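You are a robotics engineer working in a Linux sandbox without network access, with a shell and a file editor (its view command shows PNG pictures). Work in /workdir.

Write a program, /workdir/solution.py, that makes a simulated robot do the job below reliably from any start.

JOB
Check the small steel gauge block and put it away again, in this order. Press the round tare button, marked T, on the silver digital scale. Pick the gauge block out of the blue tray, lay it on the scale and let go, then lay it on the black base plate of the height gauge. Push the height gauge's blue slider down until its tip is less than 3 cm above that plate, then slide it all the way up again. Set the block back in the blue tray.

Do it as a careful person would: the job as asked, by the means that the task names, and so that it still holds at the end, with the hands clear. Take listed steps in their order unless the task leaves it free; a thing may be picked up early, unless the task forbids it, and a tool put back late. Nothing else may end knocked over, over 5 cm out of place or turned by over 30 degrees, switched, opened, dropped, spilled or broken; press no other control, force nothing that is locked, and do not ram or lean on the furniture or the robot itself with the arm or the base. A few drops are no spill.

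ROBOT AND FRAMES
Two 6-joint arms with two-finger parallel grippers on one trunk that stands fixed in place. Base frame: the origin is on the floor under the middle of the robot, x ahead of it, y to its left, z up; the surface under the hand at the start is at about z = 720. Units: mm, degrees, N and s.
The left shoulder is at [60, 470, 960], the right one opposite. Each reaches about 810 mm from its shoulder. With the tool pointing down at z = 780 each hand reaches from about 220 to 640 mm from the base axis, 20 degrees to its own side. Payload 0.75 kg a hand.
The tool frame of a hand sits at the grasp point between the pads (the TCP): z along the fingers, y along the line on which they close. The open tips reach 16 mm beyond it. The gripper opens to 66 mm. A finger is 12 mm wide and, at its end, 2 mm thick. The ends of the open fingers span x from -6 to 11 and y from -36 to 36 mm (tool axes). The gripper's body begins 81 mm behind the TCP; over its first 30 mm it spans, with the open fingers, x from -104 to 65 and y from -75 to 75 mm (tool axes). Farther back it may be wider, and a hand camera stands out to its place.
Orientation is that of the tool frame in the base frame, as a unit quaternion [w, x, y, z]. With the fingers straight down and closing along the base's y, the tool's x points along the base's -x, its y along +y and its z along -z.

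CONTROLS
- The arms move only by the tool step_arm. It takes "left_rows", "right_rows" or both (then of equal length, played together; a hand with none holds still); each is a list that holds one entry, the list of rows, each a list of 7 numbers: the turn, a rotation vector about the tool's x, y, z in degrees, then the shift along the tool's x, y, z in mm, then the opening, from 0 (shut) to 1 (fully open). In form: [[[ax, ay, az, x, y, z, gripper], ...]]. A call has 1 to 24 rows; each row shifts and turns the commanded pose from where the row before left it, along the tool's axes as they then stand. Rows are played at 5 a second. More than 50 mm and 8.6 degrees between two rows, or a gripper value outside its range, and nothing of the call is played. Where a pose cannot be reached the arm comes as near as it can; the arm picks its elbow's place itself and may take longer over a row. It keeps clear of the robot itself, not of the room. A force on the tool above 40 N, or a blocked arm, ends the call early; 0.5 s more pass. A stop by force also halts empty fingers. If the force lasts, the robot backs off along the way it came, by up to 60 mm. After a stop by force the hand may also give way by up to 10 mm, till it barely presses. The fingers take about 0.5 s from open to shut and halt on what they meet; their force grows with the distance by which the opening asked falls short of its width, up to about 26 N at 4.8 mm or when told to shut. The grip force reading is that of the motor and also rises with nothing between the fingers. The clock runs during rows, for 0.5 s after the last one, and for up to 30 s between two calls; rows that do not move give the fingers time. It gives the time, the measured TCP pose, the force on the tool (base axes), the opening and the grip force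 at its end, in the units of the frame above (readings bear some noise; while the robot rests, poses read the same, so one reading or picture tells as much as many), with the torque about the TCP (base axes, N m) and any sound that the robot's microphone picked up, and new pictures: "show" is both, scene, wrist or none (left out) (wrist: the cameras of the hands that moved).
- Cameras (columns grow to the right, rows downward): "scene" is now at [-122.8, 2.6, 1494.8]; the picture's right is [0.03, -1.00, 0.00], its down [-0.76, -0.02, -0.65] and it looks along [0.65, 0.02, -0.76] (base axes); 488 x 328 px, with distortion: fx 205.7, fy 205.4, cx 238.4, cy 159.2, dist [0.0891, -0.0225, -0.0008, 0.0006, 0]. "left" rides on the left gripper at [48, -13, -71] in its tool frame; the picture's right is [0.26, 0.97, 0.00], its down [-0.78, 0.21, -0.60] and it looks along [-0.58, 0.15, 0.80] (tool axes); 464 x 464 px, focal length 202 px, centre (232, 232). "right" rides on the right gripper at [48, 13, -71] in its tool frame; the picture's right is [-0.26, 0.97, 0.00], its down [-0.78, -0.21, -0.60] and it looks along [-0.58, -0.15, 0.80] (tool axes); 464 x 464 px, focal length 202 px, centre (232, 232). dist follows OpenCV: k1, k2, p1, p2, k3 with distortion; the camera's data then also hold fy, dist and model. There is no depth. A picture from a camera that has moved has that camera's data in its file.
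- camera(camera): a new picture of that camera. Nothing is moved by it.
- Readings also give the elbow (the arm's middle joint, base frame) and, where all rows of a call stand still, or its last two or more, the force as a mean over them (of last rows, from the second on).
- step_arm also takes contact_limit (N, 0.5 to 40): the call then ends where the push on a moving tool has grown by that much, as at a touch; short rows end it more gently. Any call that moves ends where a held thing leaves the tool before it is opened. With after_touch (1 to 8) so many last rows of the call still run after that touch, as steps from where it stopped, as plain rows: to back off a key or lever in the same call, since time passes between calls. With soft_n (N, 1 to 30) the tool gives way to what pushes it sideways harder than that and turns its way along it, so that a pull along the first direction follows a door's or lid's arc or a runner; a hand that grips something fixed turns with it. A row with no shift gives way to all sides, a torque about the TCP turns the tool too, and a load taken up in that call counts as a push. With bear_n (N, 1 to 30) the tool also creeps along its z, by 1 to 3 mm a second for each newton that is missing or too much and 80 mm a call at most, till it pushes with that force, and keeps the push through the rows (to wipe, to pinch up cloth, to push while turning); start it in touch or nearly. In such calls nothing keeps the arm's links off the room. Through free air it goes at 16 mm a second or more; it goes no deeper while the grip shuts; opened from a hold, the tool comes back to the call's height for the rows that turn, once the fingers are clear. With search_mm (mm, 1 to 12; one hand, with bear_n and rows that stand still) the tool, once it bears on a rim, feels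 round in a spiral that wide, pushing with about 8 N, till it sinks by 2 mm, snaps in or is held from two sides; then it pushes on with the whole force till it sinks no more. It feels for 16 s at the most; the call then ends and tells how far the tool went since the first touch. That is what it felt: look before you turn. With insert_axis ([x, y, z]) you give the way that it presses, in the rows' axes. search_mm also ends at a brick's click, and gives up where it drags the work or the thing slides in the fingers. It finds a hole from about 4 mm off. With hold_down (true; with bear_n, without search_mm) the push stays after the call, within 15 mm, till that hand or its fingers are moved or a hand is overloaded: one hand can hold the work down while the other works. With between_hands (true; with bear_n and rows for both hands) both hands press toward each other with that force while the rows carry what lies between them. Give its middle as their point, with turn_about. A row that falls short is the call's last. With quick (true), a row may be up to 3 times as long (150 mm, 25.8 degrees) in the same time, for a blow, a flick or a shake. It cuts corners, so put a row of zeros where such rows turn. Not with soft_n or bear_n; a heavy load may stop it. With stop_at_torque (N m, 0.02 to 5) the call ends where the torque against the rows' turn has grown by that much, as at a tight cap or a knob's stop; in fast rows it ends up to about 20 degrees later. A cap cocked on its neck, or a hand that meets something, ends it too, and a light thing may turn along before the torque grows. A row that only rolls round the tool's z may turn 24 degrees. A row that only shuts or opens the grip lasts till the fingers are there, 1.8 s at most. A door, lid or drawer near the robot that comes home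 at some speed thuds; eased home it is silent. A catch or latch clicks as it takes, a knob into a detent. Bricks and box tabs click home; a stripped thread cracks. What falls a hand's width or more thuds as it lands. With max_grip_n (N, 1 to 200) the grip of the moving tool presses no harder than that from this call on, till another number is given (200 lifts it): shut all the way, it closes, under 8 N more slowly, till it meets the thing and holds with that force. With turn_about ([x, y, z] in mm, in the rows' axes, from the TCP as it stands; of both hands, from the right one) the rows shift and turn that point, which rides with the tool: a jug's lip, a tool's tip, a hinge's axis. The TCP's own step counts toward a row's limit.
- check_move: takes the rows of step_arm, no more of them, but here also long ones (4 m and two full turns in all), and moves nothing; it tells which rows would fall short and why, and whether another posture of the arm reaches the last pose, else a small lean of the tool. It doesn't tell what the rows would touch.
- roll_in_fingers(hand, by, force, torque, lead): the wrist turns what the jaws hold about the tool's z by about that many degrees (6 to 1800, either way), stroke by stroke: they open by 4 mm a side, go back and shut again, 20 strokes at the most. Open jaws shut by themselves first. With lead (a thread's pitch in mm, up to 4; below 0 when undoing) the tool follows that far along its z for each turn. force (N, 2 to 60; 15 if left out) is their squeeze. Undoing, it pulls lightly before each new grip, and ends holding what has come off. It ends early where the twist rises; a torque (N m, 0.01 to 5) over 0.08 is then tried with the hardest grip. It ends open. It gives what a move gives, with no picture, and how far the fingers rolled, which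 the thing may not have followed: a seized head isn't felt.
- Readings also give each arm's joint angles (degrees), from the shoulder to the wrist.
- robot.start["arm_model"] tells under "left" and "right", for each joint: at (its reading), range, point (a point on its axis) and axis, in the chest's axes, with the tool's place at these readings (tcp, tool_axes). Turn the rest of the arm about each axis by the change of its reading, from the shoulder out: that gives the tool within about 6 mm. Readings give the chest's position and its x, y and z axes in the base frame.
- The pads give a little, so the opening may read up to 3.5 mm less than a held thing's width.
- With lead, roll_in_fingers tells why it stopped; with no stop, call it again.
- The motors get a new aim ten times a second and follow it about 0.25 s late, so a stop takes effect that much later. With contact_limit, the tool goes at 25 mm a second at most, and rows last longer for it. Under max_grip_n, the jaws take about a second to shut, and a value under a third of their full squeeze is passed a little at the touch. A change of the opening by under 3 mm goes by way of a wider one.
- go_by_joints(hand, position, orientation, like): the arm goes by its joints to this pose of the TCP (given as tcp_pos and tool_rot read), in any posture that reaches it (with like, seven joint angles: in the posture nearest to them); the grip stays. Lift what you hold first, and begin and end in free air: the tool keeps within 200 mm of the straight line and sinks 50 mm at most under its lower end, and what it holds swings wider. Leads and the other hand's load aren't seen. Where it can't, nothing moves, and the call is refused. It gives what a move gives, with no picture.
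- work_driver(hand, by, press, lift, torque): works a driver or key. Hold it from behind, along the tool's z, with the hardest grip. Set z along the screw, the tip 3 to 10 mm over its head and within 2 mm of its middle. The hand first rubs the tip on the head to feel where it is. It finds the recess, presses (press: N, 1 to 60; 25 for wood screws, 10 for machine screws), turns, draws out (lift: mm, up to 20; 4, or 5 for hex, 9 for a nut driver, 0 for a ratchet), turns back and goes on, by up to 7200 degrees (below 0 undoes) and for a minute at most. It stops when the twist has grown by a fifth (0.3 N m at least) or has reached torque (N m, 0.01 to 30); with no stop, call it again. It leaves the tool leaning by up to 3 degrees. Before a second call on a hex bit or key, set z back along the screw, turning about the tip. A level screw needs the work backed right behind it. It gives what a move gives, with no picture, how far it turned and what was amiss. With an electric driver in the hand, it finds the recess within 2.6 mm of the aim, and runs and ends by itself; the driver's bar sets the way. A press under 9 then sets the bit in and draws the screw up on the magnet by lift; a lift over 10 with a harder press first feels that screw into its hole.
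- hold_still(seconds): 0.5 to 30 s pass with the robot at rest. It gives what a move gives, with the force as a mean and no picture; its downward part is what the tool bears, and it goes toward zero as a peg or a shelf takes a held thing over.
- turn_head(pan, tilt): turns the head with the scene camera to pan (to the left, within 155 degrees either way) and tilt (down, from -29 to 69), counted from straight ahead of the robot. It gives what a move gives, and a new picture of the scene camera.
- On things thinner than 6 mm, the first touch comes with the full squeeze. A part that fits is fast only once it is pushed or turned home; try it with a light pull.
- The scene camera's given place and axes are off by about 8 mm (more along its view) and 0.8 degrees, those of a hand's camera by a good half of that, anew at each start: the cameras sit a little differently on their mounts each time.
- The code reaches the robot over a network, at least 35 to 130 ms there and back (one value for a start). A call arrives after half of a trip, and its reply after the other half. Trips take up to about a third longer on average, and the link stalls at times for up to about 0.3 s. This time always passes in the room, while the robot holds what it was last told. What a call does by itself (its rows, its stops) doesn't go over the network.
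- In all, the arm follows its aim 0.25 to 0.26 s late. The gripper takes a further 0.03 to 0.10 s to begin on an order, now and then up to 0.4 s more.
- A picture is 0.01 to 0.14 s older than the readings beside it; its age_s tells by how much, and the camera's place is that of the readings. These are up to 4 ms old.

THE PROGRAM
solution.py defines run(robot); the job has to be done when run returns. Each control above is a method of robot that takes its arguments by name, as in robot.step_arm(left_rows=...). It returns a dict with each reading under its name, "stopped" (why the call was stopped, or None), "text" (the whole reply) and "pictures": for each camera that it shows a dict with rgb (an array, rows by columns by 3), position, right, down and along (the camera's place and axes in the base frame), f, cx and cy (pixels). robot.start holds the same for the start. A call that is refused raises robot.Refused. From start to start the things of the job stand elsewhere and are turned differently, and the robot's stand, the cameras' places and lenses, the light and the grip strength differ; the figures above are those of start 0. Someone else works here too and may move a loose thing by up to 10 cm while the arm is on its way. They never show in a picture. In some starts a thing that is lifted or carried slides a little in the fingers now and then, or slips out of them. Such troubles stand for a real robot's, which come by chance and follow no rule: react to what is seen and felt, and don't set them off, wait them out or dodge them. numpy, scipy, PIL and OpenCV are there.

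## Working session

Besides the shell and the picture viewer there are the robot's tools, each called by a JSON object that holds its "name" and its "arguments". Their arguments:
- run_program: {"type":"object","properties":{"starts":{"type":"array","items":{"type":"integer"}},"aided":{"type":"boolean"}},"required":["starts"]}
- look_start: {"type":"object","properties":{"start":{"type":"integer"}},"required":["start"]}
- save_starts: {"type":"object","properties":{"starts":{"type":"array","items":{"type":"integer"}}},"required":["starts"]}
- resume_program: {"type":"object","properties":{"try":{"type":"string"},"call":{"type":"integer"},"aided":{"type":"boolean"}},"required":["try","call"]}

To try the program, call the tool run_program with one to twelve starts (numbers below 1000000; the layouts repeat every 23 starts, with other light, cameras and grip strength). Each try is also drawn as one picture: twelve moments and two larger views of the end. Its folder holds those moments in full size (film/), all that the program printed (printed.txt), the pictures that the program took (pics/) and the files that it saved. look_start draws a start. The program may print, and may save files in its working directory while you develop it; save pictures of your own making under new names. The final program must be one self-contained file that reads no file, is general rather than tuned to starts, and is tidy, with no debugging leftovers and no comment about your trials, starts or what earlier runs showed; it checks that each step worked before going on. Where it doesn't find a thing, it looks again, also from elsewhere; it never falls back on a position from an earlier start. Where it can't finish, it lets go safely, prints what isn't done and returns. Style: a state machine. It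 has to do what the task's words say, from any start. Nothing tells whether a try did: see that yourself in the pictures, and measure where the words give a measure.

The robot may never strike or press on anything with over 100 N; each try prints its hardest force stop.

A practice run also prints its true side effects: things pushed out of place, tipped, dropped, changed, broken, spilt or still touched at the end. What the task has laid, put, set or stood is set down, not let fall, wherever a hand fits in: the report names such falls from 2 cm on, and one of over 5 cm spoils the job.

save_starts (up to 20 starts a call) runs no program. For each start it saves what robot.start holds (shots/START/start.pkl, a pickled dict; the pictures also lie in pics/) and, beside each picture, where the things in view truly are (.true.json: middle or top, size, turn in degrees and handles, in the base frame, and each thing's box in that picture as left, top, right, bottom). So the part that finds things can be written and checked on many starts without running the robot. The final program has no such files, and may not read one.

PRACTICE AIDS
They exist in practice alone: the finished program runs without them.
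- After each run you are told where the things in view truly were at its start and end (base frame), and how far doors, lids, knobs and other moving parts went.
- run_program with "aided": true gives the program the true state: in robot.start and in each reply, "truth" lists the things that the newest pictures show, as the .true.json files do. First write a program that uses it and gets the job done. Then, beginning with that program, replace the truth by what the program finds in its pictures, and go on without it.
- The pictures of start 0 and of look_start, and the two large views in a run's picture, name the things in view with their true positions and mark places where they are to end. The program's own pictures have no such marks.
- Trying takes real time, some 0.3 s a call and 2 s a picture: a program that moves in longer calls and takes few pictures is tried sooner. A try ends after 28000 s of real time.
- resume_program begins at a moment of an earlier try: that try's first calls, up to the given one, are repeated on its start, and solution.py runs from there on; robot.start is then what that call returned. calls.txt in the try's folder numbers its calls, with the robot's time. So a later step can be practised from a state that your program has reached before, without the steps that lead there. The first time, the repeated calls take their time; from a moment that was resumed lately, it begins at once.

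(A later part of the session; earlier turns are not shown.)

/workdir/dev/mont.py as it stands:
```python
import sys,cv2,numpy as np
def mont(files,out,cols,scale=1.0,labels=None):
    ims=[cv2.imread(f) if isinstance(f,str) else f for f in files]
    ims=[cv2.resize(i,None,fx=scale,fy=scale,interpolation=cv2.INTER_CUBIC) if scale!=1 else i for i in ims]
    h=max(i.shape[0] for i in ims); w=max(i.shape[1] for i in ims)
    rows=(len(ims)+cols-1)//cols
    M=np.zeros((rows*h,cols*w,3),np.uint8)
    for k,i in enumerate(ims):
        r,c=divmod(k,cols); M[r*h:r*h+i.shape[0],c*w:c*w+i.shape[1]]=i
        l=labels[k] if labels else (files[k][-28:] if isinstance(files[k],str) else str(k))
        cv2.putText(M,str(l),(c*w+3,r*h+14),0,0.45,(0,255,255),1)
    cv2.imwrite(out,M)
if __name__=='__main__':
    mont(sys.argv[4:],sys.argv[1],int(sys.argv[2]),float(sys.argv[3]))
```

{"name": "run_program", "arguments": {"starts": [52,49,53,51,56,47,21,16]}}

```text
start 52: the program ran to its end; ended at 468 s after 200 calls; force stops 0; side effects: none; picture: runs/021_start52/film.png
truly, at the start (base frame, mm): gauge block middle [400.0, 321.0, 728.0], turned -90.0 degrees; digital scale pan top [538.0, 141.0, 738.0], turned -90.0 degrees; height gauge plate top [568.0, 421.0, 760.0], turned -90.0 degrees; gauge slider middle [655.0, 418.0, 908.0], slid to 1.5 (shut 0.0, open 90.0); parts tray top [400.0, 321.0, 724.0], turned 0.0 degrees
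truly, at the end (base frame, mm): gauge block middle [417.0, 339.0, 728.0], turned -72.0 degrees; digital scale pan top [538.0, 141.0, 738.0], turned -90.0 degrees; height gauge plate top [568.0, 421.0, 760.0], turned -90.0 degrees; gauge slider middle [655.0, 418.0, 908.0], slid to 1.7 (shut 0.0, open 90.0); parts tray top [396.0, 329.0, 724.0], turned 0.0 degrees; parts tray middle [396.0, 329.0, 737.0], turned 0.0 degrees
truly, parts that move: gauge slider slides from 0 (shut) to 90 (open) mm: 1.5 at the start, 1.5 to 1.7 on the way, 1.7 at the end; digital scale tare button slides from 0 (shut) to 2 (open) mm: -0 at the start, -0 to -0 on the way, -0 at the end
Could not lay the block down: the block slipped out of the fingers.
Could not pick up the block: the block slipped out of the fingers.
Could not lay the block down: the block slipped out of the fingers.
Could not lay the block down: the block slipped out of the fingers.
The job is done.

start 49: the program ran to its end; ended at 901 s after 178 calls; force stops 0; side effects: none; picture: runs/021_start49/film.png
truly, at the start (base frame, mm): digital scale tare button middle [384.0, -40.0, 739.0], slid to -0.0 (shut 0.0, open 2.0); gauge block middle [350.0, 195.0, 728.0], turned -90.0 degrees; digital scale pan top [488.0, 15.0, 738.0], turned -90.0 degrees; height gauge plate top [518.0, 295.0, 760.0], turned -90.0 degrees; gauge slider middle [605.0, 292.0, 908.0], slid to 1.5 (shut 0.0, open 90.0); parts tray top [350.0, 195.0, 724.0], turned 0.0 degrees; digital scale middle [470.0, 15.0, 729.0], turned -90.0 degrees; parts tray middle [350.0, 195.0, 737.0], turned 0.0 degrees
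truly, at the end (base frame, mm): digital scale tare button middle [384.0, -40.0, 739.0], slid to -0.0 (shut 0.0, open 2.0); gauge block middle [413.0, 97.0, 742.0], turned -132.0 degrees; digital scale pan top [488.0, 15.0, 738.0], turned -90.0 degrees; height gauge plate top [518.0, 295.0, 760.0], turned -90.0 degrees; gauge slider middle [605.0, 292.0, 908.0], slid to 1.5 (shut 0.0, open 90.0); parts tray top [350.0, 195.0, 724.0], turned 0.0 degrees
truly, parts that move: digital scale tare button slides from 0 (shut) to 2 (open) mm: -0 at the start, -0 to -0 on the way, -0 at the end; gauge slider slides from 0 (shut) to 90 (open) mm: 1.5 at the start, 1.5 to 1.5 on the way, 1.5 at the end
Could not lay the block down: the block slipped out of the fingers.
Could not pick up the block: the block slipped out of the fingers.
Could not pick up the block: the block was not where it had been.
Could not pick up the block: the block was not where it had been.
Could not pick up the block: the block was not where it had been.
Could not pick up the block: the block was not where it had been.
Could not pick up the block: the block did not show.
Could not pick up the block: there is no clear way for the left hand.
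Could not pick up the block: the block did not show.
Could not pick up the block: the block did not show.
Not done: scale; gauge; tray; clear.

start 53: the program ran to its end; ended at 485 s after 228 calls; force stops 1, the hardest at 40 N; side effects: none; picture: runs/021_start53/film.png
truly, at the start (base frame, mm): digital scale tare button middle [334.0, -187.0, 739.0], slid to -0.0 (shut 0.0, open 2.0); gauge block middle [300.0, 48.0, 728.0], turned -90.0 degrees; digital scale pan top [438.0, -132.0, 738.0], turned -90.0 degrees; height gauge plate top [468.0, 148.0, 760.0], turned -90.0 degrees; gauge slider middle [555.0, 145.0, 908.0], slid to 1.5 (shut 0.0, open 90.0); parts tray top [300.0, 48.0, 724.0], turned 0.0 degrees; parts tray middle [300.0, 48.0, 737.0], turned 0.0 degrees; digital scale middle [420.0, -132.0, 729.0], turned -90.0 degrees; height gauge middle [495.0, 148.0, 858.0], turned -90.0 degrees
truly, at the end (base frame, mm): digital scale tare button middle [334.0, -187.0, 739.0], slid to -0.0 (shut 0.0, open 2.0); gauge block middle [305.0, 45.0, 728.0], turned -91.0 degrees; digital scale pan top [438.0, -132.0, 738.0], turned -90.0 degrees; height gauge plate top [468.0, 148.0, 760.0], turned -90.0 degrees; gauge slider middle [555.0, 145.0, 908.0], slid to 1.7 (shut 0.0, open 90.0); parts tray top [303.0, 49.0, 724.0], turned 0.0 degrees; wiping cloth middle [505.0, 480.0, 730.0], turned -87.0 degrees
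truly, parts that move: digital scale tare button slides from 0 (shut) to 2 (open) mm: -0 at the start, -0 to -0 on the way, -0 at the end; gauge slider slides from 0 (shut) to 90 (open) mm: 1.5 at the start, 1.5 to 1.7 on the way, 1.7 at the end
Could not lay the block down: the block slipped out of the fingers.
Could not lay the block down: the block slipped out of the fingers.
Could not pick up the block: the right arm was stopped: stopped in row 4 (right hand): the force on the tool passed its limit at 40 N (the readings are from after the stop); the commanded pose is now the measured one.
Could not lay the block down: the block slipped out of the fingers.
The job is done.

start 51: the program ran to its end; ended at 377 s after 181 calls; force stops 0; side effects: none; picture: runs/021_start51/film.png
truly, at the start (base frame, mm): digital scale tare button middle [322.0, -371.0, 739.0], slid to -0.0 (shut 0.0, open 2.0); gauge block middle [464.0, -181.0, 728.0], turned -135.0 degrees; digital scale pan top [434.0, -406.0, 738.0], turned -135.0 degrees; height gauge plate top [653.0, -229.0, 760.0], turned -135.0 degrees; gauge slider middle [713.0, -293.0, 908.0], slid to 1.5 (shut 0.0, open 90.0); parts tray top [464.0, -181.0, 724.0], turned -45.0 degrees; digital scale middle [422.0, -393.0, 729.0], turned -135.0 degrees; milled part middle [735.0, 571.0, 946.0], turned -135.0 degrees; milled part middle [819.0, 486.0, 976.0], turned -135.0 degrees; parts tray middle [464.0, -181.0, 737.0], turned -45.0 degrees
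truly, at the end (base frame, mm): digital scale tare button middle [322.0, -371.0, 739.0], slid to -0.0 (shut 0.0, open 2.0); gauge block middle [470.0, -189.0, 728.0], turned 44.0 degrees; digital scale pan top [434.0, -406.0, 738.0], turned -135.0 degrees; height gauge plate top [653.0, -229.0, 760.0], turned -135.0 degrees; gauge slider middle [713.0, -293.0, 908.0], slid to 1.7 (shut 0.0, open 90.0); parts tray top [463.0, -181.0, 724.0], turned -45.0 degrees; digital scale middle [421.0, -393.0, 729.0], turned -135.0 degrees; aluminium blank middle [475.0, -595.0, 732.0], turned -132.0 degrees
truly, parts that move: digital scale tare button slides from 0 (shut) to 2 (open) mm: -0 at the start, -0 to -0 on the way, -0 at the end; gauge slider slides from 0 (shut) to 90 (open) mm: 1.5 at the start, 1.5 to 1.7 on the way, 1.7 at the end
Could not lay the block down: the block slipped out of the fingers.
Could not lay the block down: the block slipped out of the fingers.
Could not lay the block down: the block slipped out of the fingers.
The job is done.

start 56: the program ran to its end; ended at 490 s after 196 calls; force stops 0; side effects: none; picture: runs/021_start56/film.png
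truly, at the start (base frame, mm): digital scale tare button middle [443.0, 170.0, 739.0], slid to -0.0 (shut 0.0, open 2.0); gauge block middle [253.0, 313.0, 728.0], turned -45.0 degrees; digital scale pan top [478.0, 283.0, 738.0], turned -45.0 degrees; height gauge plate top [301.0, 502.0, 760.0], turned -45.0 degrees; gauge slider middle [365.0, 561.0, 908.0], slid to 1.5 (shut 0.0, open 90.0); parts tray top [253.0, 313.0, 724.0], turned 45.0 degrees; height gauge middle [320.0, 521.0, 858.0], turned -45.0 degrees; parts tray middle [253.0, 313.0, 737.0], turned 45.0 degrees
truly, at the end (base frame, mm): digital scale tare button middle [443.0, 170.0, 739.0], slid to -0.0 (shut 0.0, open 2.0); gauge block middle [249.0, 322.0, 728.0], turned -44.0 degrees; digital scale pan top [478.0, 283.0, 738.0], turned -45.0 degrees; height gauge plate top [301.0, 502.0, 760.0], turned -45.0 degrees; gauge slider middle [365.0, 561.0, 908.0], slid to 1.6 (shut 0.0, open 90.0); parts tray top [254.0, 312.0, 724.0], turned 45.0 degrees; height gauge middle [320.0, 521.0, 858.0], turned -45.0 degrees; parts tray middle [254.0, 312.0, 737.0], turned 45.0 degrees; chip brush middle [525.0, 500.0, 728.0], turned -39.0 degrees
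truly, parts that move: digital scale tare button slides from 0 (shut) to 2 (open) mm: -0 at the start, -0 to -0 on the way, -0 at the end; gauge slider slides from 0 (shut) to 90 (open) mm: 1.5 at the start, 1.5 to 1.6 on the way, 1.6 at the end
Could not lay the block down: the block slipped out of the fingers.
Could not lay the block down: the block slipped out of the fingers.
Could not lay the block down: the block slipped out of the fingers.
The job is done.

start 47: the program ran to its end; ended at 936 s after 355 calls; force stops 0; side effects: parts tray was pushed out of place; picture: runs/021_start47/film.png
truly, at the start (base frame, mm): digital scale tare button middle [334.0, -150.0, 739.0], slid to -0.0 (shut 0.0, open 2.0); gauge block middle [300.0, 85.0, 728.0], turned -90.0 degrees; digital scale pan top [438.0, -95.0, 738.0], turned -90.0 degrees; height gauge plate top [468.0, 185.0, 760.0], turned -90.0 degrees; gauge slider middle [555.0, 182.0, 908.0], slid to 1.5 (shut 0.0, open 90.0); parts tray top [300.0, 85.0, 724.0], turned 0.0 degrees; parts tray middle [300.0, 85.0, 737.0], turned 0.0 degrees; digital scale middle [420.0, -95.0, 729.0], turned -90.0 degrees; height gauge middle [495.0, 185.0, 858.0], turned -90.0 degrees
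truly, at the end (base frame, mm): digital scale tare button middle [334.0, -150.0, 739.0], slid to -0.0 (shut 0.0, open 2.0); gauge block middle [327.0, 468.0, 728.0], turned -178.0 degrees; digital scale pan top [438.0, -95.0, 738.0], turned -90.0 degrees; height gauge plate top [468.0, 185.0, 760.0], turned -90.0 degrees; gauge slider middle [555.0, 182.0, 908.0], slid to 1.6 (shut 0.0, open 90.0); parts tray middle [358.0, 417.0, 737.0], turned 92.0 degrees
truly, parts that move: digital scale tare button slides from 0 (shut) to 2 (open) mm: -0 at the start, -0 to -0 on the way, -0 at the end; gauge slider slides from 0 (shut) to 90 (open) mm: 1.5 at the start, 1.5 to 1.6 on the way, 1.6 at the end
Could not lay the block down: the block slipped out of the fingers.
Could not lay the block down: the block slipped out of the fingers.
Could not lay the block down: the block slipped out of the fingers.
Could not pick up the block: the fingers did not get a proper hold.
Could not lay the block down: the tray did not show.
Could not lay the block down: the tray did not show.
Could not lay the block down: the tray did not show.
Could not lay the block down: the tray did not show.
Could not lay the block down: the tray did not show.
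Could not lay the block down: the tray did not show.
Could not lay the block down: the tray did not show.
Could not lay the block down: the tray did not show.
Could not lay the block down: the tray did not show.
Not done: tray; clear.

start 21: the program ran to its end; ended at 513 s after 208 calls; force stops 0; side effects: none; picture: runs/021_start21/film.png
truly, at the start (base frame, mm): digital scale tare button middle [375.0, -35.0, 739.0], slid to -0.0 (shut 0.0, open 2.0); gauge block middle [341.0, 200.0, 728.0], turned -90.0 degrees; digital scale pan top [479.0, 20.0, 738.0], turned -90.0 degrees; height gauge plate top [509.0, 300.0, 760.0], turned -90.0 degrees; gauge slider middle [596.0, 297.0, 908.0], slid to 1.5 (shut 0.0, open 90.0); parts tray top [341.0, 200.0, 724.0], turned 0.0 degrees; digital scale middle [461.0, 20.0, 729.0], turned -90.0 degrees; parts tray middle [341.0, 200.0, 737.0], turned 0.0 degrees
truly, at the end (base frame, mm): digital scale tare button middle [375.0, -36.0, 739.0], slid to -0.0 (shut 0.0, open 2.0); gauge block middle [309.0, 196.0, 728.0], turned 91.0 degrees; digital scale pan top [479.0, 20.0, 738.0], turned -90.0 degrees; height gauge plate top [509.0, 300.0, 760.0], turned -90.0 degrees; gauge slider middle [596.0, 297.0, 908.0], slid to 1.6 (shut 0.0, open 90.0); parts tray top [327.0, 200.0, 724.0], turned 2.0 degrees; wiping cloth middle [505.0, 580.0, 730.0], turned -87.0 degrees
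truly, parts that move: digital scale tare button slides from 0 (shut) to 2 (open) mm: -0 at the start, -0 to -0 on the way, -0 at the end; gauge slider slides from 0 (shut) to 90 (open) mm: 1.5 at the start, 1.5 to 1.6 on the way, 1.6 at the end
Could not lay the block down: the block slipped out of the fingers.
Could not lay the block down: the block slipped out of the fingers.
Could not lay the block down: the block slipped out of the fingers.
The job is done.

start 16: the program ran to its end; ended at 587 s after 256 calls; force stops 0; side effects: none; picture: runs/021_start16/film.png
truly, at the start (base frame, mm): digital scale tare button middle [250.0, -151.0, 739.0], slid to -0.0 (shut 0.0, open 2.0); gauge block middle [392.0, 39.0, 728.0], turned -135.0 degrees; digital scale pan top [363.0, -186.0, 738.0], turned -135.0 degrees; height gauge plate top [582.0, -9.0, 760.0], turned -135.0 degrees; gauge slider middle [641.0, -73.0, 908.0], slid to 1.5 (shut 0.0, open 90.0); parts tray top [392.0, 39.0, 724.0], turned -45.0 degrees; digital scale middle [350.0, -173.0, 729.0], turned -135.0 degrees; parts tray middle [392.0, 39.0, 737.0], turned -45.0 degrees; aluminium blank middle [403.0, -375.0, 732.0], turned -132.0 degrees; chip brush middle [580.0, -233.0, 728.0], turned -129.0 degrees
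truly, at the end (base frame, mm): gauge block middle [401.0, 34.0, 728.0], turned 45.0 degrees; digital scale pan top [363.0, -186.0, 738.0], turned -135.0 degrees; height gauge plate top [582.0, -9.0, 760.0], turned -135.0 degrees; gauge slider middle [641.0, -73.0, 908.0], slid to 1.7 (shut 0.0, open 90.0); parts tray top [396.0, 37.0, 724.0], turned -45.0 degrees; milled part middle [322.0, -541.0, 732.0], turned -139.0 degrees; aluminium blank middle [403.0, -375.0, 732.0], turned -132.0 degrees; milled part middle [664.0, 713.0, 946.0], turned -135.0 degrees
truly, parts that move: digital scale tare button slides from 0 (shut) to 2 (open) mm: -0 at the start, -0 to -0 on the way, -0 at the end; gauge slider slides from 0 (shut) to 90 (open) mm: 1.5 at the start, 1.5 to 1.7 on the way, 1.7 at the end
Could not lay the block down: the block slipped out of the fingers.
Could not lay the block down: the block slipped out of the fingers.
Could not lay the block down: the block slipped out of the fingers.
The job is done.
```

```bash
cd /workdir; R=runs/021_start47; grep -n "proper hold" $R/trace.txt; awk '/DROP/{n++} n>=3' $R/trace.txt | head -120 | cut -c1-160
```

```text
231:!! the fingers did not get a proper hold
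  DROP 3 [333.8, 106.8, 856.9]
   #132 l 284.6 0 [333.2, 106.8, 857.1] miss  F [6.0, -8.4, -7.3] w 0.1 25.5 j 21.0
!! the block slipped out of the fingers
== recover 3 call 132
== pick 3 call 132
== seek_block 3 call 132
   #133 l 287.6 11 [325.6, 477.1, 1121.8] miss [-4.4, 7.1, 1.8] F [-9.9, -0.7, -10.3] w 0.1 25.5 j -18.1
  40ch [331.8, 107.1, 720.0] -> [316.8, 117.1, 735.0] [256.8, 77.1, 735.0] [361.8, 347.1, 735.0]
   #135 l 292.1 11 [309.0, 134.8, 884.0] miss [-0.3, 4.6, -0.5] F [-8.0, 10.9, 1.5] w 0.1 26.1 j 14.0
   #136 l 293.8 0 [308.6, 134.1, 884.1] miss  F [-9.1, 9.3, 1.6] w 66.2 0.1 j 14.0
   #137 l 294.6 0 [308.8, 133.9, 884.2] miss  F [-6.4, 9.2, 1.6] w 66.2 0.0 j 14.0
  41sv OK tray 0.68 0.63 [295.4, 82.4, 720.0] -0.9 0.0 lv [1.6, 1.3, 2.8]  1.5s
  42sb OK 0 0.59 0.75 [345.8, 108.6, 724.0] 176.23 0.0 lv [1.6, 1.3, 2.8] tray 3.4s
  carry 4.59 left 8 1 59.0
   #138 l 303.2 5 [347.5, 121.1, 872.9] miss [0.7, -2.6, -0.6] F [-10.7, 10.7, 0.7] w 66.2 0.0 j 21.4
   #139 l 303.9 0 [347.6, 121.2, 873.0] miss  F [-10.3, 10.6, 0.0] w 66.2 0.2 j 21.4
  43sv OK tray 0.66 0.6 [296.1, 81.7, 720.0] -0.76 0.0 lv [0.6, 1.9, -0.1]  2.0s
  44fb OK 0 0.7 0.63 [345.9, 109.2, 724.0] 182.02 0.0 lv [0.6, 1.8, -1.4] tray 0.4s
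   #140 l 308.0 4 [348.0, 106.6, 794.4] miss [2.0, 0.4, 1.6] F [-4.0, 5.0, 4.4] w 59.1 0.0 j 31.1
   #141 l 308.8 0 [347.9, 106.6, 794.2] miss  F [-2.3, 4.8, 4.8] w 59.1 0.0 j 31.2
  45fb OK 0 0.72 0.63 [346.7, 109.6, 724.0] 183.07 0.0 lv [0.6, 1.8, 0.4] tray 0.6s
   #142 l 310.6 2 [348.7, 104.4, 762.5] miss [1.8, -2.2, 1.7] F [1.4, -1.6, 5.4] w 59.1 0.1 j 35.5
   #143 l 311.6 1 [346.8, 106.7, 760.2] miss [-0.1, 0.1, -0.6] F [3.7, -2.5, 6.1] w 59.1 0.1 j 35.6
   #144 l 312.4 0 [346.6, 106.9, 760.0] miss  F [3.0, -3.0, 5.2] w 59.1 0.0 j 35.6
  46fb OK 0 0.76 0.75 [347.5, 110.3, 724.0] 182.36 0.0 lv [0.7, 1.8, 0.5] tray 1.2s
   #145 l 314.6 1 [346.4, 107.1, 754.6] miss [-1.2, -0.2, 0.5] F [0.2, 0.8, 5.4] w 59.1 0.1 j 36.3
   #146 l 315.6 1 [345.9, 108.4, 749.0] miss [-1.7, 1.1, -0.7] F [-4.5, 4.1, 5.2] w 59.1 0.0 j 37.0
   #147 l 316.6 1 [347.8, 107.1, 746.2] miss [0.2, -0.2, -0.3] F [-3.5, 4.1, 5.5] w 59.1 0.0 j 37.4
   #148 l 317.6 1 [348.0, 107.0, 744.4] miss [0.4, -0.3, 0.7] F [-1.5, 2.5, 7.2] w 59.1 0.0 j 37.7
  sink None miss [0.4, -0.3, -0.4]
   #149 l 323.7 0 [348.1, 107.1, 743.4] miss  F [-3.3, 3.8, 7.2] w 37.0 33.0 j 37.8
   #150 l 326.2 0 [348.3, 107.1, 743.5] miss  F [0.3, 0.8, 0.5] w 59.0 0.1 j 37.8
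!! the fingers did not get a proper hold
== recover 3 call 150
   #151 l 327.7 4 [342.8, 113.0, 799.9] miss [-5.5, 5.9, -20.1] F [-0.8, 0.1, -9.7] w 59.0 0.0 j 30.5
   #152 l 328.7 1 [349.4, 108.0, 820.0] miss [1.1, 0.9, -0.0] F [-0.5, 0.5, -8.6] w 59.0 0.1 j 28.2
== pick 3 call 152
== seek_block 3 call 152
   #153 l 332.1 13 [326.6, 473.9, 1118.3] miss [-3.4, 3.9, -1.7] F [-0.4, -1.2, -9.1] w 59.0 0.0 j -17.8
   #154 l 333.1 1 [328.0, 470.9, 1124.4] miss [-2.0, 0.9, 4.4] F [-6.7, 0.4, -9.8] w 59.0 0.0 j -17.8
  47ch [347.5, 110.3, 724.0] -> [317.5, 115.3, 735.0] [257.5, 75.3, 735.0] [237.5, 145.3, 735.0]
   #156 l 337.8 12 [287.3, 58.8, 866.5] miss [3.3, 1.5, -3.6] F [-6.1, 20.3, 0.7] w 59.0 0.1 j 42.2
   #157 l 339.8 0 [287.3, 58.5, 866.5] miss  F [0.9, -4.9, 0.8] w 65.9 0.1 j 42.2
   #158 l 340.5 0 [287.3, 58.5, 866.4] miss  F [1.3, -5.5, 0.2] w 65.9 0.1 j 42.2
  48sv OK tray 0.68 0.44 [291.8, 81.0, 720.0] 1.48 0.0 lv [2.7, -0.3, 5.3]  1.4s
  49sb OK 0 0.45 0.75 [344.0, 110.9, 724.0] -0.19 0.0 lv [2.7, -0.3, 5.3] tray 3.7s
  carry 1.4 left 8 3 59.0
   #159 l 352.4 22 [340.6, 127.3, 875.9] miss [-3.4, 1.3, 2.4] F [-10.0, 12.1, 0.4] w 65.9 0.2 j 20.0
   #160 l 353.2 0 [340.7, 127.2, 876.0] miss  F [-10.3, 10.6, 0.0] w 65.9 0.1 j 20.0
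  50sv OK tray 0.63 0.6 [295.4, 79.5, 720.0] 1.89 0.0 lv [1.4, 1.2, 1.8]  2.2s
  51fb OK 0 0.7 0.75 [346.5, 110.3, 724.0] 1.73 0.0 lv [1.4, 1.2, 0.6] tray 0.6s
   #161 l 357.8 4 [346.5, 108.7, 793.6] miss [-0.1, 1.4, 0.8] F [-8.5, 11.3, 5.0] w 58.9 0.1 j 31.2
   #162 l 358.5 0 [346.6, 108.4, 793.6] miss  F [-8.1, 10.7, 5.1] w 58.9 0.1 j 31.3
  52fb OK 0 0.7 0.63 [346.4, 109.8, 724.0] 1.89 0.0 lv [1.5, 1.2, 1.2] tray 2.5s
   #163 l 362.3 2 [349.4, 104.2, 764.2] miss [2.9, -2.6, 3.4] F [0.5, 0.2, 5.3] w 58.9 0.0 j 35.3
   #164 l 363.3 1 [347.7, 106.1, 760.7] miss [1.2, -0.7, -0.1] F [3.5, -1.6, 6.3] w 58.9 0.1 j 35.6
   #165 l 364.0 0 [347.6, 106.2, 760.5] miss  F [3.0, -1.6, 5.9] w 58.9 0.1 j 35.6
  53fb OK 0 0.74 0.63 [347.1, 109.4, 724.0] 2.38 0.0 lv [1.5, 1.3, 0.8] tray 1.0s
   #166 l 366.1 1 [347.1, 106.6, 753.5] miss [-0.1, 0.2, -0.6] F [2.6, -2.8, 5.6] w 58.9 0.1 j 36.4
   #167 l 367.1 1 [343.9, 108.1, 747.6] miss [-3.3, 1.7, -1.5] F [-4.5, 5.7, 5.8] w 58.9 0.1 j 37.1
   #168 l 368.1 1 [345.0, 107.8, 743.9] miss [-2.2, 1.4, -1.2] F [-7.7, 8.6, 6.5] w 58.9 0.0 j 37.6
  sink None miss [-2.2, 1.4, -0.8]
   #169 l 374.3 0 [346.8, 106.2, 743.7] miss  F [-7.1, 8.0, 5.4] w 36.6 32.2 j 37.9
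   #170 l 376.1 5 [342.7, 110.9, 785.4] miss [-4.1, 4.7, -19.6] F [4.2, -5.5, -12.4] w 36.6 33.4 j 32.4
   #171 l 377.3 2 [345.6, 107.9, 803.4] miss [-1.2, 1.7, -1.6] F [-0.3, 0.1, -11.6] w 36.6 33.2 j 30.3
== lay 3 call 171
   #172 l 379.0 4 [300.1, 92.1, 878.7] miss [5.2, -2.5, 5.2] F [10.9, -14.9, -6.7] w 36.6 33.1 j 19.0
   #173 l 379.8 0 [300.0, 92.3, 878.7] miss  F [10.7, -12.7, -7.1] w 36.6 33.1 j 18.9
  54sv FAIL lv [1.5, 1.3, 0.8]  5.9s
   #174 l 387.2 3 [289.0, 105.1, 938.8] miss [-5.6, 0.7, -4.0] F [-0.3, -0.9, -10.6] w 36.6 33.1 j 12.1
   #175 l 388.0 0 [289.1, 105.0, 939.2] miss  F [0.1, -1.6, -10.5] w 36.6 33.1 j 12.1
  55sv FAIL lv [1.5, 1.3, 0.8]  5.7s
   #176 l 398.1 17 [326.0, 473.6, 1124.1] miss [-4.0, 3.6, 4.1] F [-10.6, -2.2, -10.6] w 36.6 32.9 j -17.9
   #177 l 399.1 1 [328.8, 470.9, 1120.2] miss [-1.2, 0.9, 0.2] F [-10.2, 1.2, -6.9] w 36.6 32.8 j -16.9
  56ov OK tray 0.17 0.79 [854.0, 739.5, 720.0] -74.1 0.0 lv [0.0, 0.0, 0.0]  4.3s
  57ov OK tray 0.16 0.79 [837.4, 690.3, 720.0] -5.8 0.0 lv [0.0, 0.0, 0.0]  3.7s
  58ov OK tray 0.14 0.79 [737.5, 246.2, 720.0] -89.78 0.0 lv [0.0, 0.0, 0.0]  3.7s
  59ov OK tray 0.2 0.79 [827.8, 723.1, 720.0] -69.24 0.0 lv [0.0, 0.0, 0.0]  3.3s
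  60ov OK tray 0.12 0.67 [737.9, 234.7, 720.0] 6.05 0.0 lv [0.0, 0.0, 0.0]  4.0s
  61ov OK tray 0.01 0.78 [657.5, 138.5, 720.0] 55.12 0.0 lv [0.0, 0.0, 0.0]  3.8s
!! the tray did not show
== recover 3 call 183
== lay 3 call 183
   #184 l 437.1 19 [301.2, 100.9, 872.2] miss [6.3, 6.3, -1.3] F [-7.6, 11.8, 0.9] w 36.6 32.8 j 19.4
   #185 l 437.9 0 [301.3, 100.7, 872.3] miss  F [-7.3, 11.6, 0.9] w 36.6 32.9 j 19.4
  62sv FAIL lv [1.5, 1.3, 0.8]  6.5s
   #186 l 445.9 3 [294.7, 104.2, 925.7] miss [0.1, -0.2, -17.1] F [0.8, -0.6, -10.3] w 36.6 33.5 j 14.7
   #187 l 446.9 1 [295.4, 103.1, 943.2] miss [0.8, -1.3, 0.4] F [3.9, -3.1, -9.0] w 36.6 33.5 j 12.5
   #188 l 447.6 0 [295.5, 103.0, 943.5] miss  F [2.2, -3.6, -8.4] w 36.6 33.1 j 12.4
  63sv FAIL lv [1.5, 1.3, 0.8]  5.8s
   #189 l 457.8 17 [323.4, 475.9, 1121.8] miss [-6.6, 5.9, 1.8] F [-10.3, -1.7, -11.6] w 36.6 33.0 j -18.3
   #190 l 458.8 1 [330.4, 470.0, 1120.6] miss [0.4, 0.0, 0.6] F [-10.5, 1.0, -11.5] w 36.6 33.3 j -16.7
  64ov OK tray 0.15 0.67 [834.9, 709.9, 720.0] 29.09 0.0 lv [0.0, 0.0, 0.0]  3.4s
  65ov OK tray 0.17 0.79 [838.0, 688.6, 720.0] -6.76 0.0 lv [0.0, 0.0, 0.0]  3.2s
  66ov OK tray 0.15 0.79 [738.4, 245.8, 720.0] -90.68 0.0 lv [0.0, 0.0, 0.0]  3.3s
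  67ov OK tray 0.21 0.79 [826.5, 723.2, 720.0] -77.03 0.0 lv [0.0, 0.0, 0.0]  3.0s
  68ov OK tray 0.12 0.67 [738.1, 235.0, 720.0] 5.51 0.0 lv [0.0, 0.0, 0.0]  3.8s
  69ov OK tray 0.01 0.67 [728.6, -38.3, 720.0] -4.33 0.0 lv [0.0, 0.0, 0.0]  3.4s
!! the tray did not show
== recover 3 call 196
== lay 3 call 196
   #197 l 494.6 19 [296.9, 99.6, 871.4] miss [2.0, 5.0, -2.1] F [-8.4, 11.8, 1.6] w 36.6 33.0 j 19.3
   #198 l 495.4 0 [297.0, 99.3, 871.4] miss  F [-7.6, 11.7, 1.1] w 36.6 32.8 j 19.3
  70sv FAIL lv [1.5, 1.3, 0.8]  6.7s
   #199 l 503.5 3 [292.8, 105.0, 926.3] miss [-1.8, 0.6, -16.5] F [1.2, -3.4, -9.5] w 36.6 32.9 j 14.2
   #200 l 504.5 1 [293.5, 104.3, 942.3] miss [-1.1, -0.1, -0.5] F [-0.3, -1.2, -12.0] w 36.6 33.4 j 12.2
   #201 l 505.3 0 [293.6, 104.2, 942.7] miss  F [0.7, -1.6, -9.7] w 36.6 33.1 j 12.2
  71sv FAIL lv [1.5, 1.3, 0.8]  4.7s
   #202 l 514.3 17 [324.6, 473.5, 1122.1] miss [-5.4, 3.5, 2.1] F [-9.7, -2.4, -11.6] w 36.6 33.3 j -18.3
   #203 l 515.3 1 [329.9, 470.8, 1120.0] miss [-0.1, 0.8, 0.0] F [-10.6, 0.2, -11.4] w 36.6 33.1 j -16.8
  72ov OK tray 0.14 0.67 [844.6, 718.5, 720.0] 29.43 0.0 lv [0.0, 0.0, 0.0]  3.2s
  73ov OK tray 0.16 0.78 [836.7, 687.9, 720.0] -8.88 0.0 lv [0.0, 0.0, 0.0]  2.6s
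  74ov OK tray 0.12 0.79 [733.2, 294.1, 720.0] -84.05 0.0 lv [0.0, 0.0, 0.0]  2.9s
  75ov OK tray 0.19 0.79 [835.2, 726.3, 720.0] -68.81 0.0 lv [0.0, 0.0, 0.0]  3.3s
  76ov OK tray 0.16 0.79 [860.0, 641.5, 720.0] 16.97 0.0 lv [0.0, 0.0, 0.0]  2.6s
  77ov OK tray 0.01 0.7 [730.0, -38.0, 720.0] -11.16 0.0 lv [0.0, 0.0, 0.0]  2.7s
!! the tray did not show
== recover 3 call 209
== lay 3 call 209
   #210 l 548.3 19 [297.8, 100.5, 870.1] miss [2.9, 5.9, -3.4] F [-7.7, 12.4, 1.3] w 36.6 32.9 j 19.5
```

```bash
cd /workdir; R=runs/021_start47; python dev/mont.py /workdir/v/m.jpg 4 0.5 $R/44fb.jpg $R/45fb.jpg $R/46fb.jpg $R/40ch.jpg $R/52fb.jpg $R/53fb.jpg $R/54sv.jpg $R/47ch.jpg; grep -h -E "w (3[0-9]|1[5-9]|2[0-9])\.[0-9] (1[5-9]|[23][0-9])" -B1 runs/0{17,19,20,21}_*/trace.txt | grep -A1 "sink" | grep -oE "w [0-9.]+ [0-9.]+" | awk '{print $2}' | sort -n | uniq -c | tr '\n' ' '
```

```text
      7 18.6      12 18.7      43 18.8      55 18.9      49 19.0      37 19.1      15 19.2      11 19.3       4 19.4       3 33.7       5 33.8      11 33.9      13 34.0       8 34.1       1 34.2       3 34.3       2 34.4       1 36.6       1 37.0 
```

View /workdir/v/m.jpg

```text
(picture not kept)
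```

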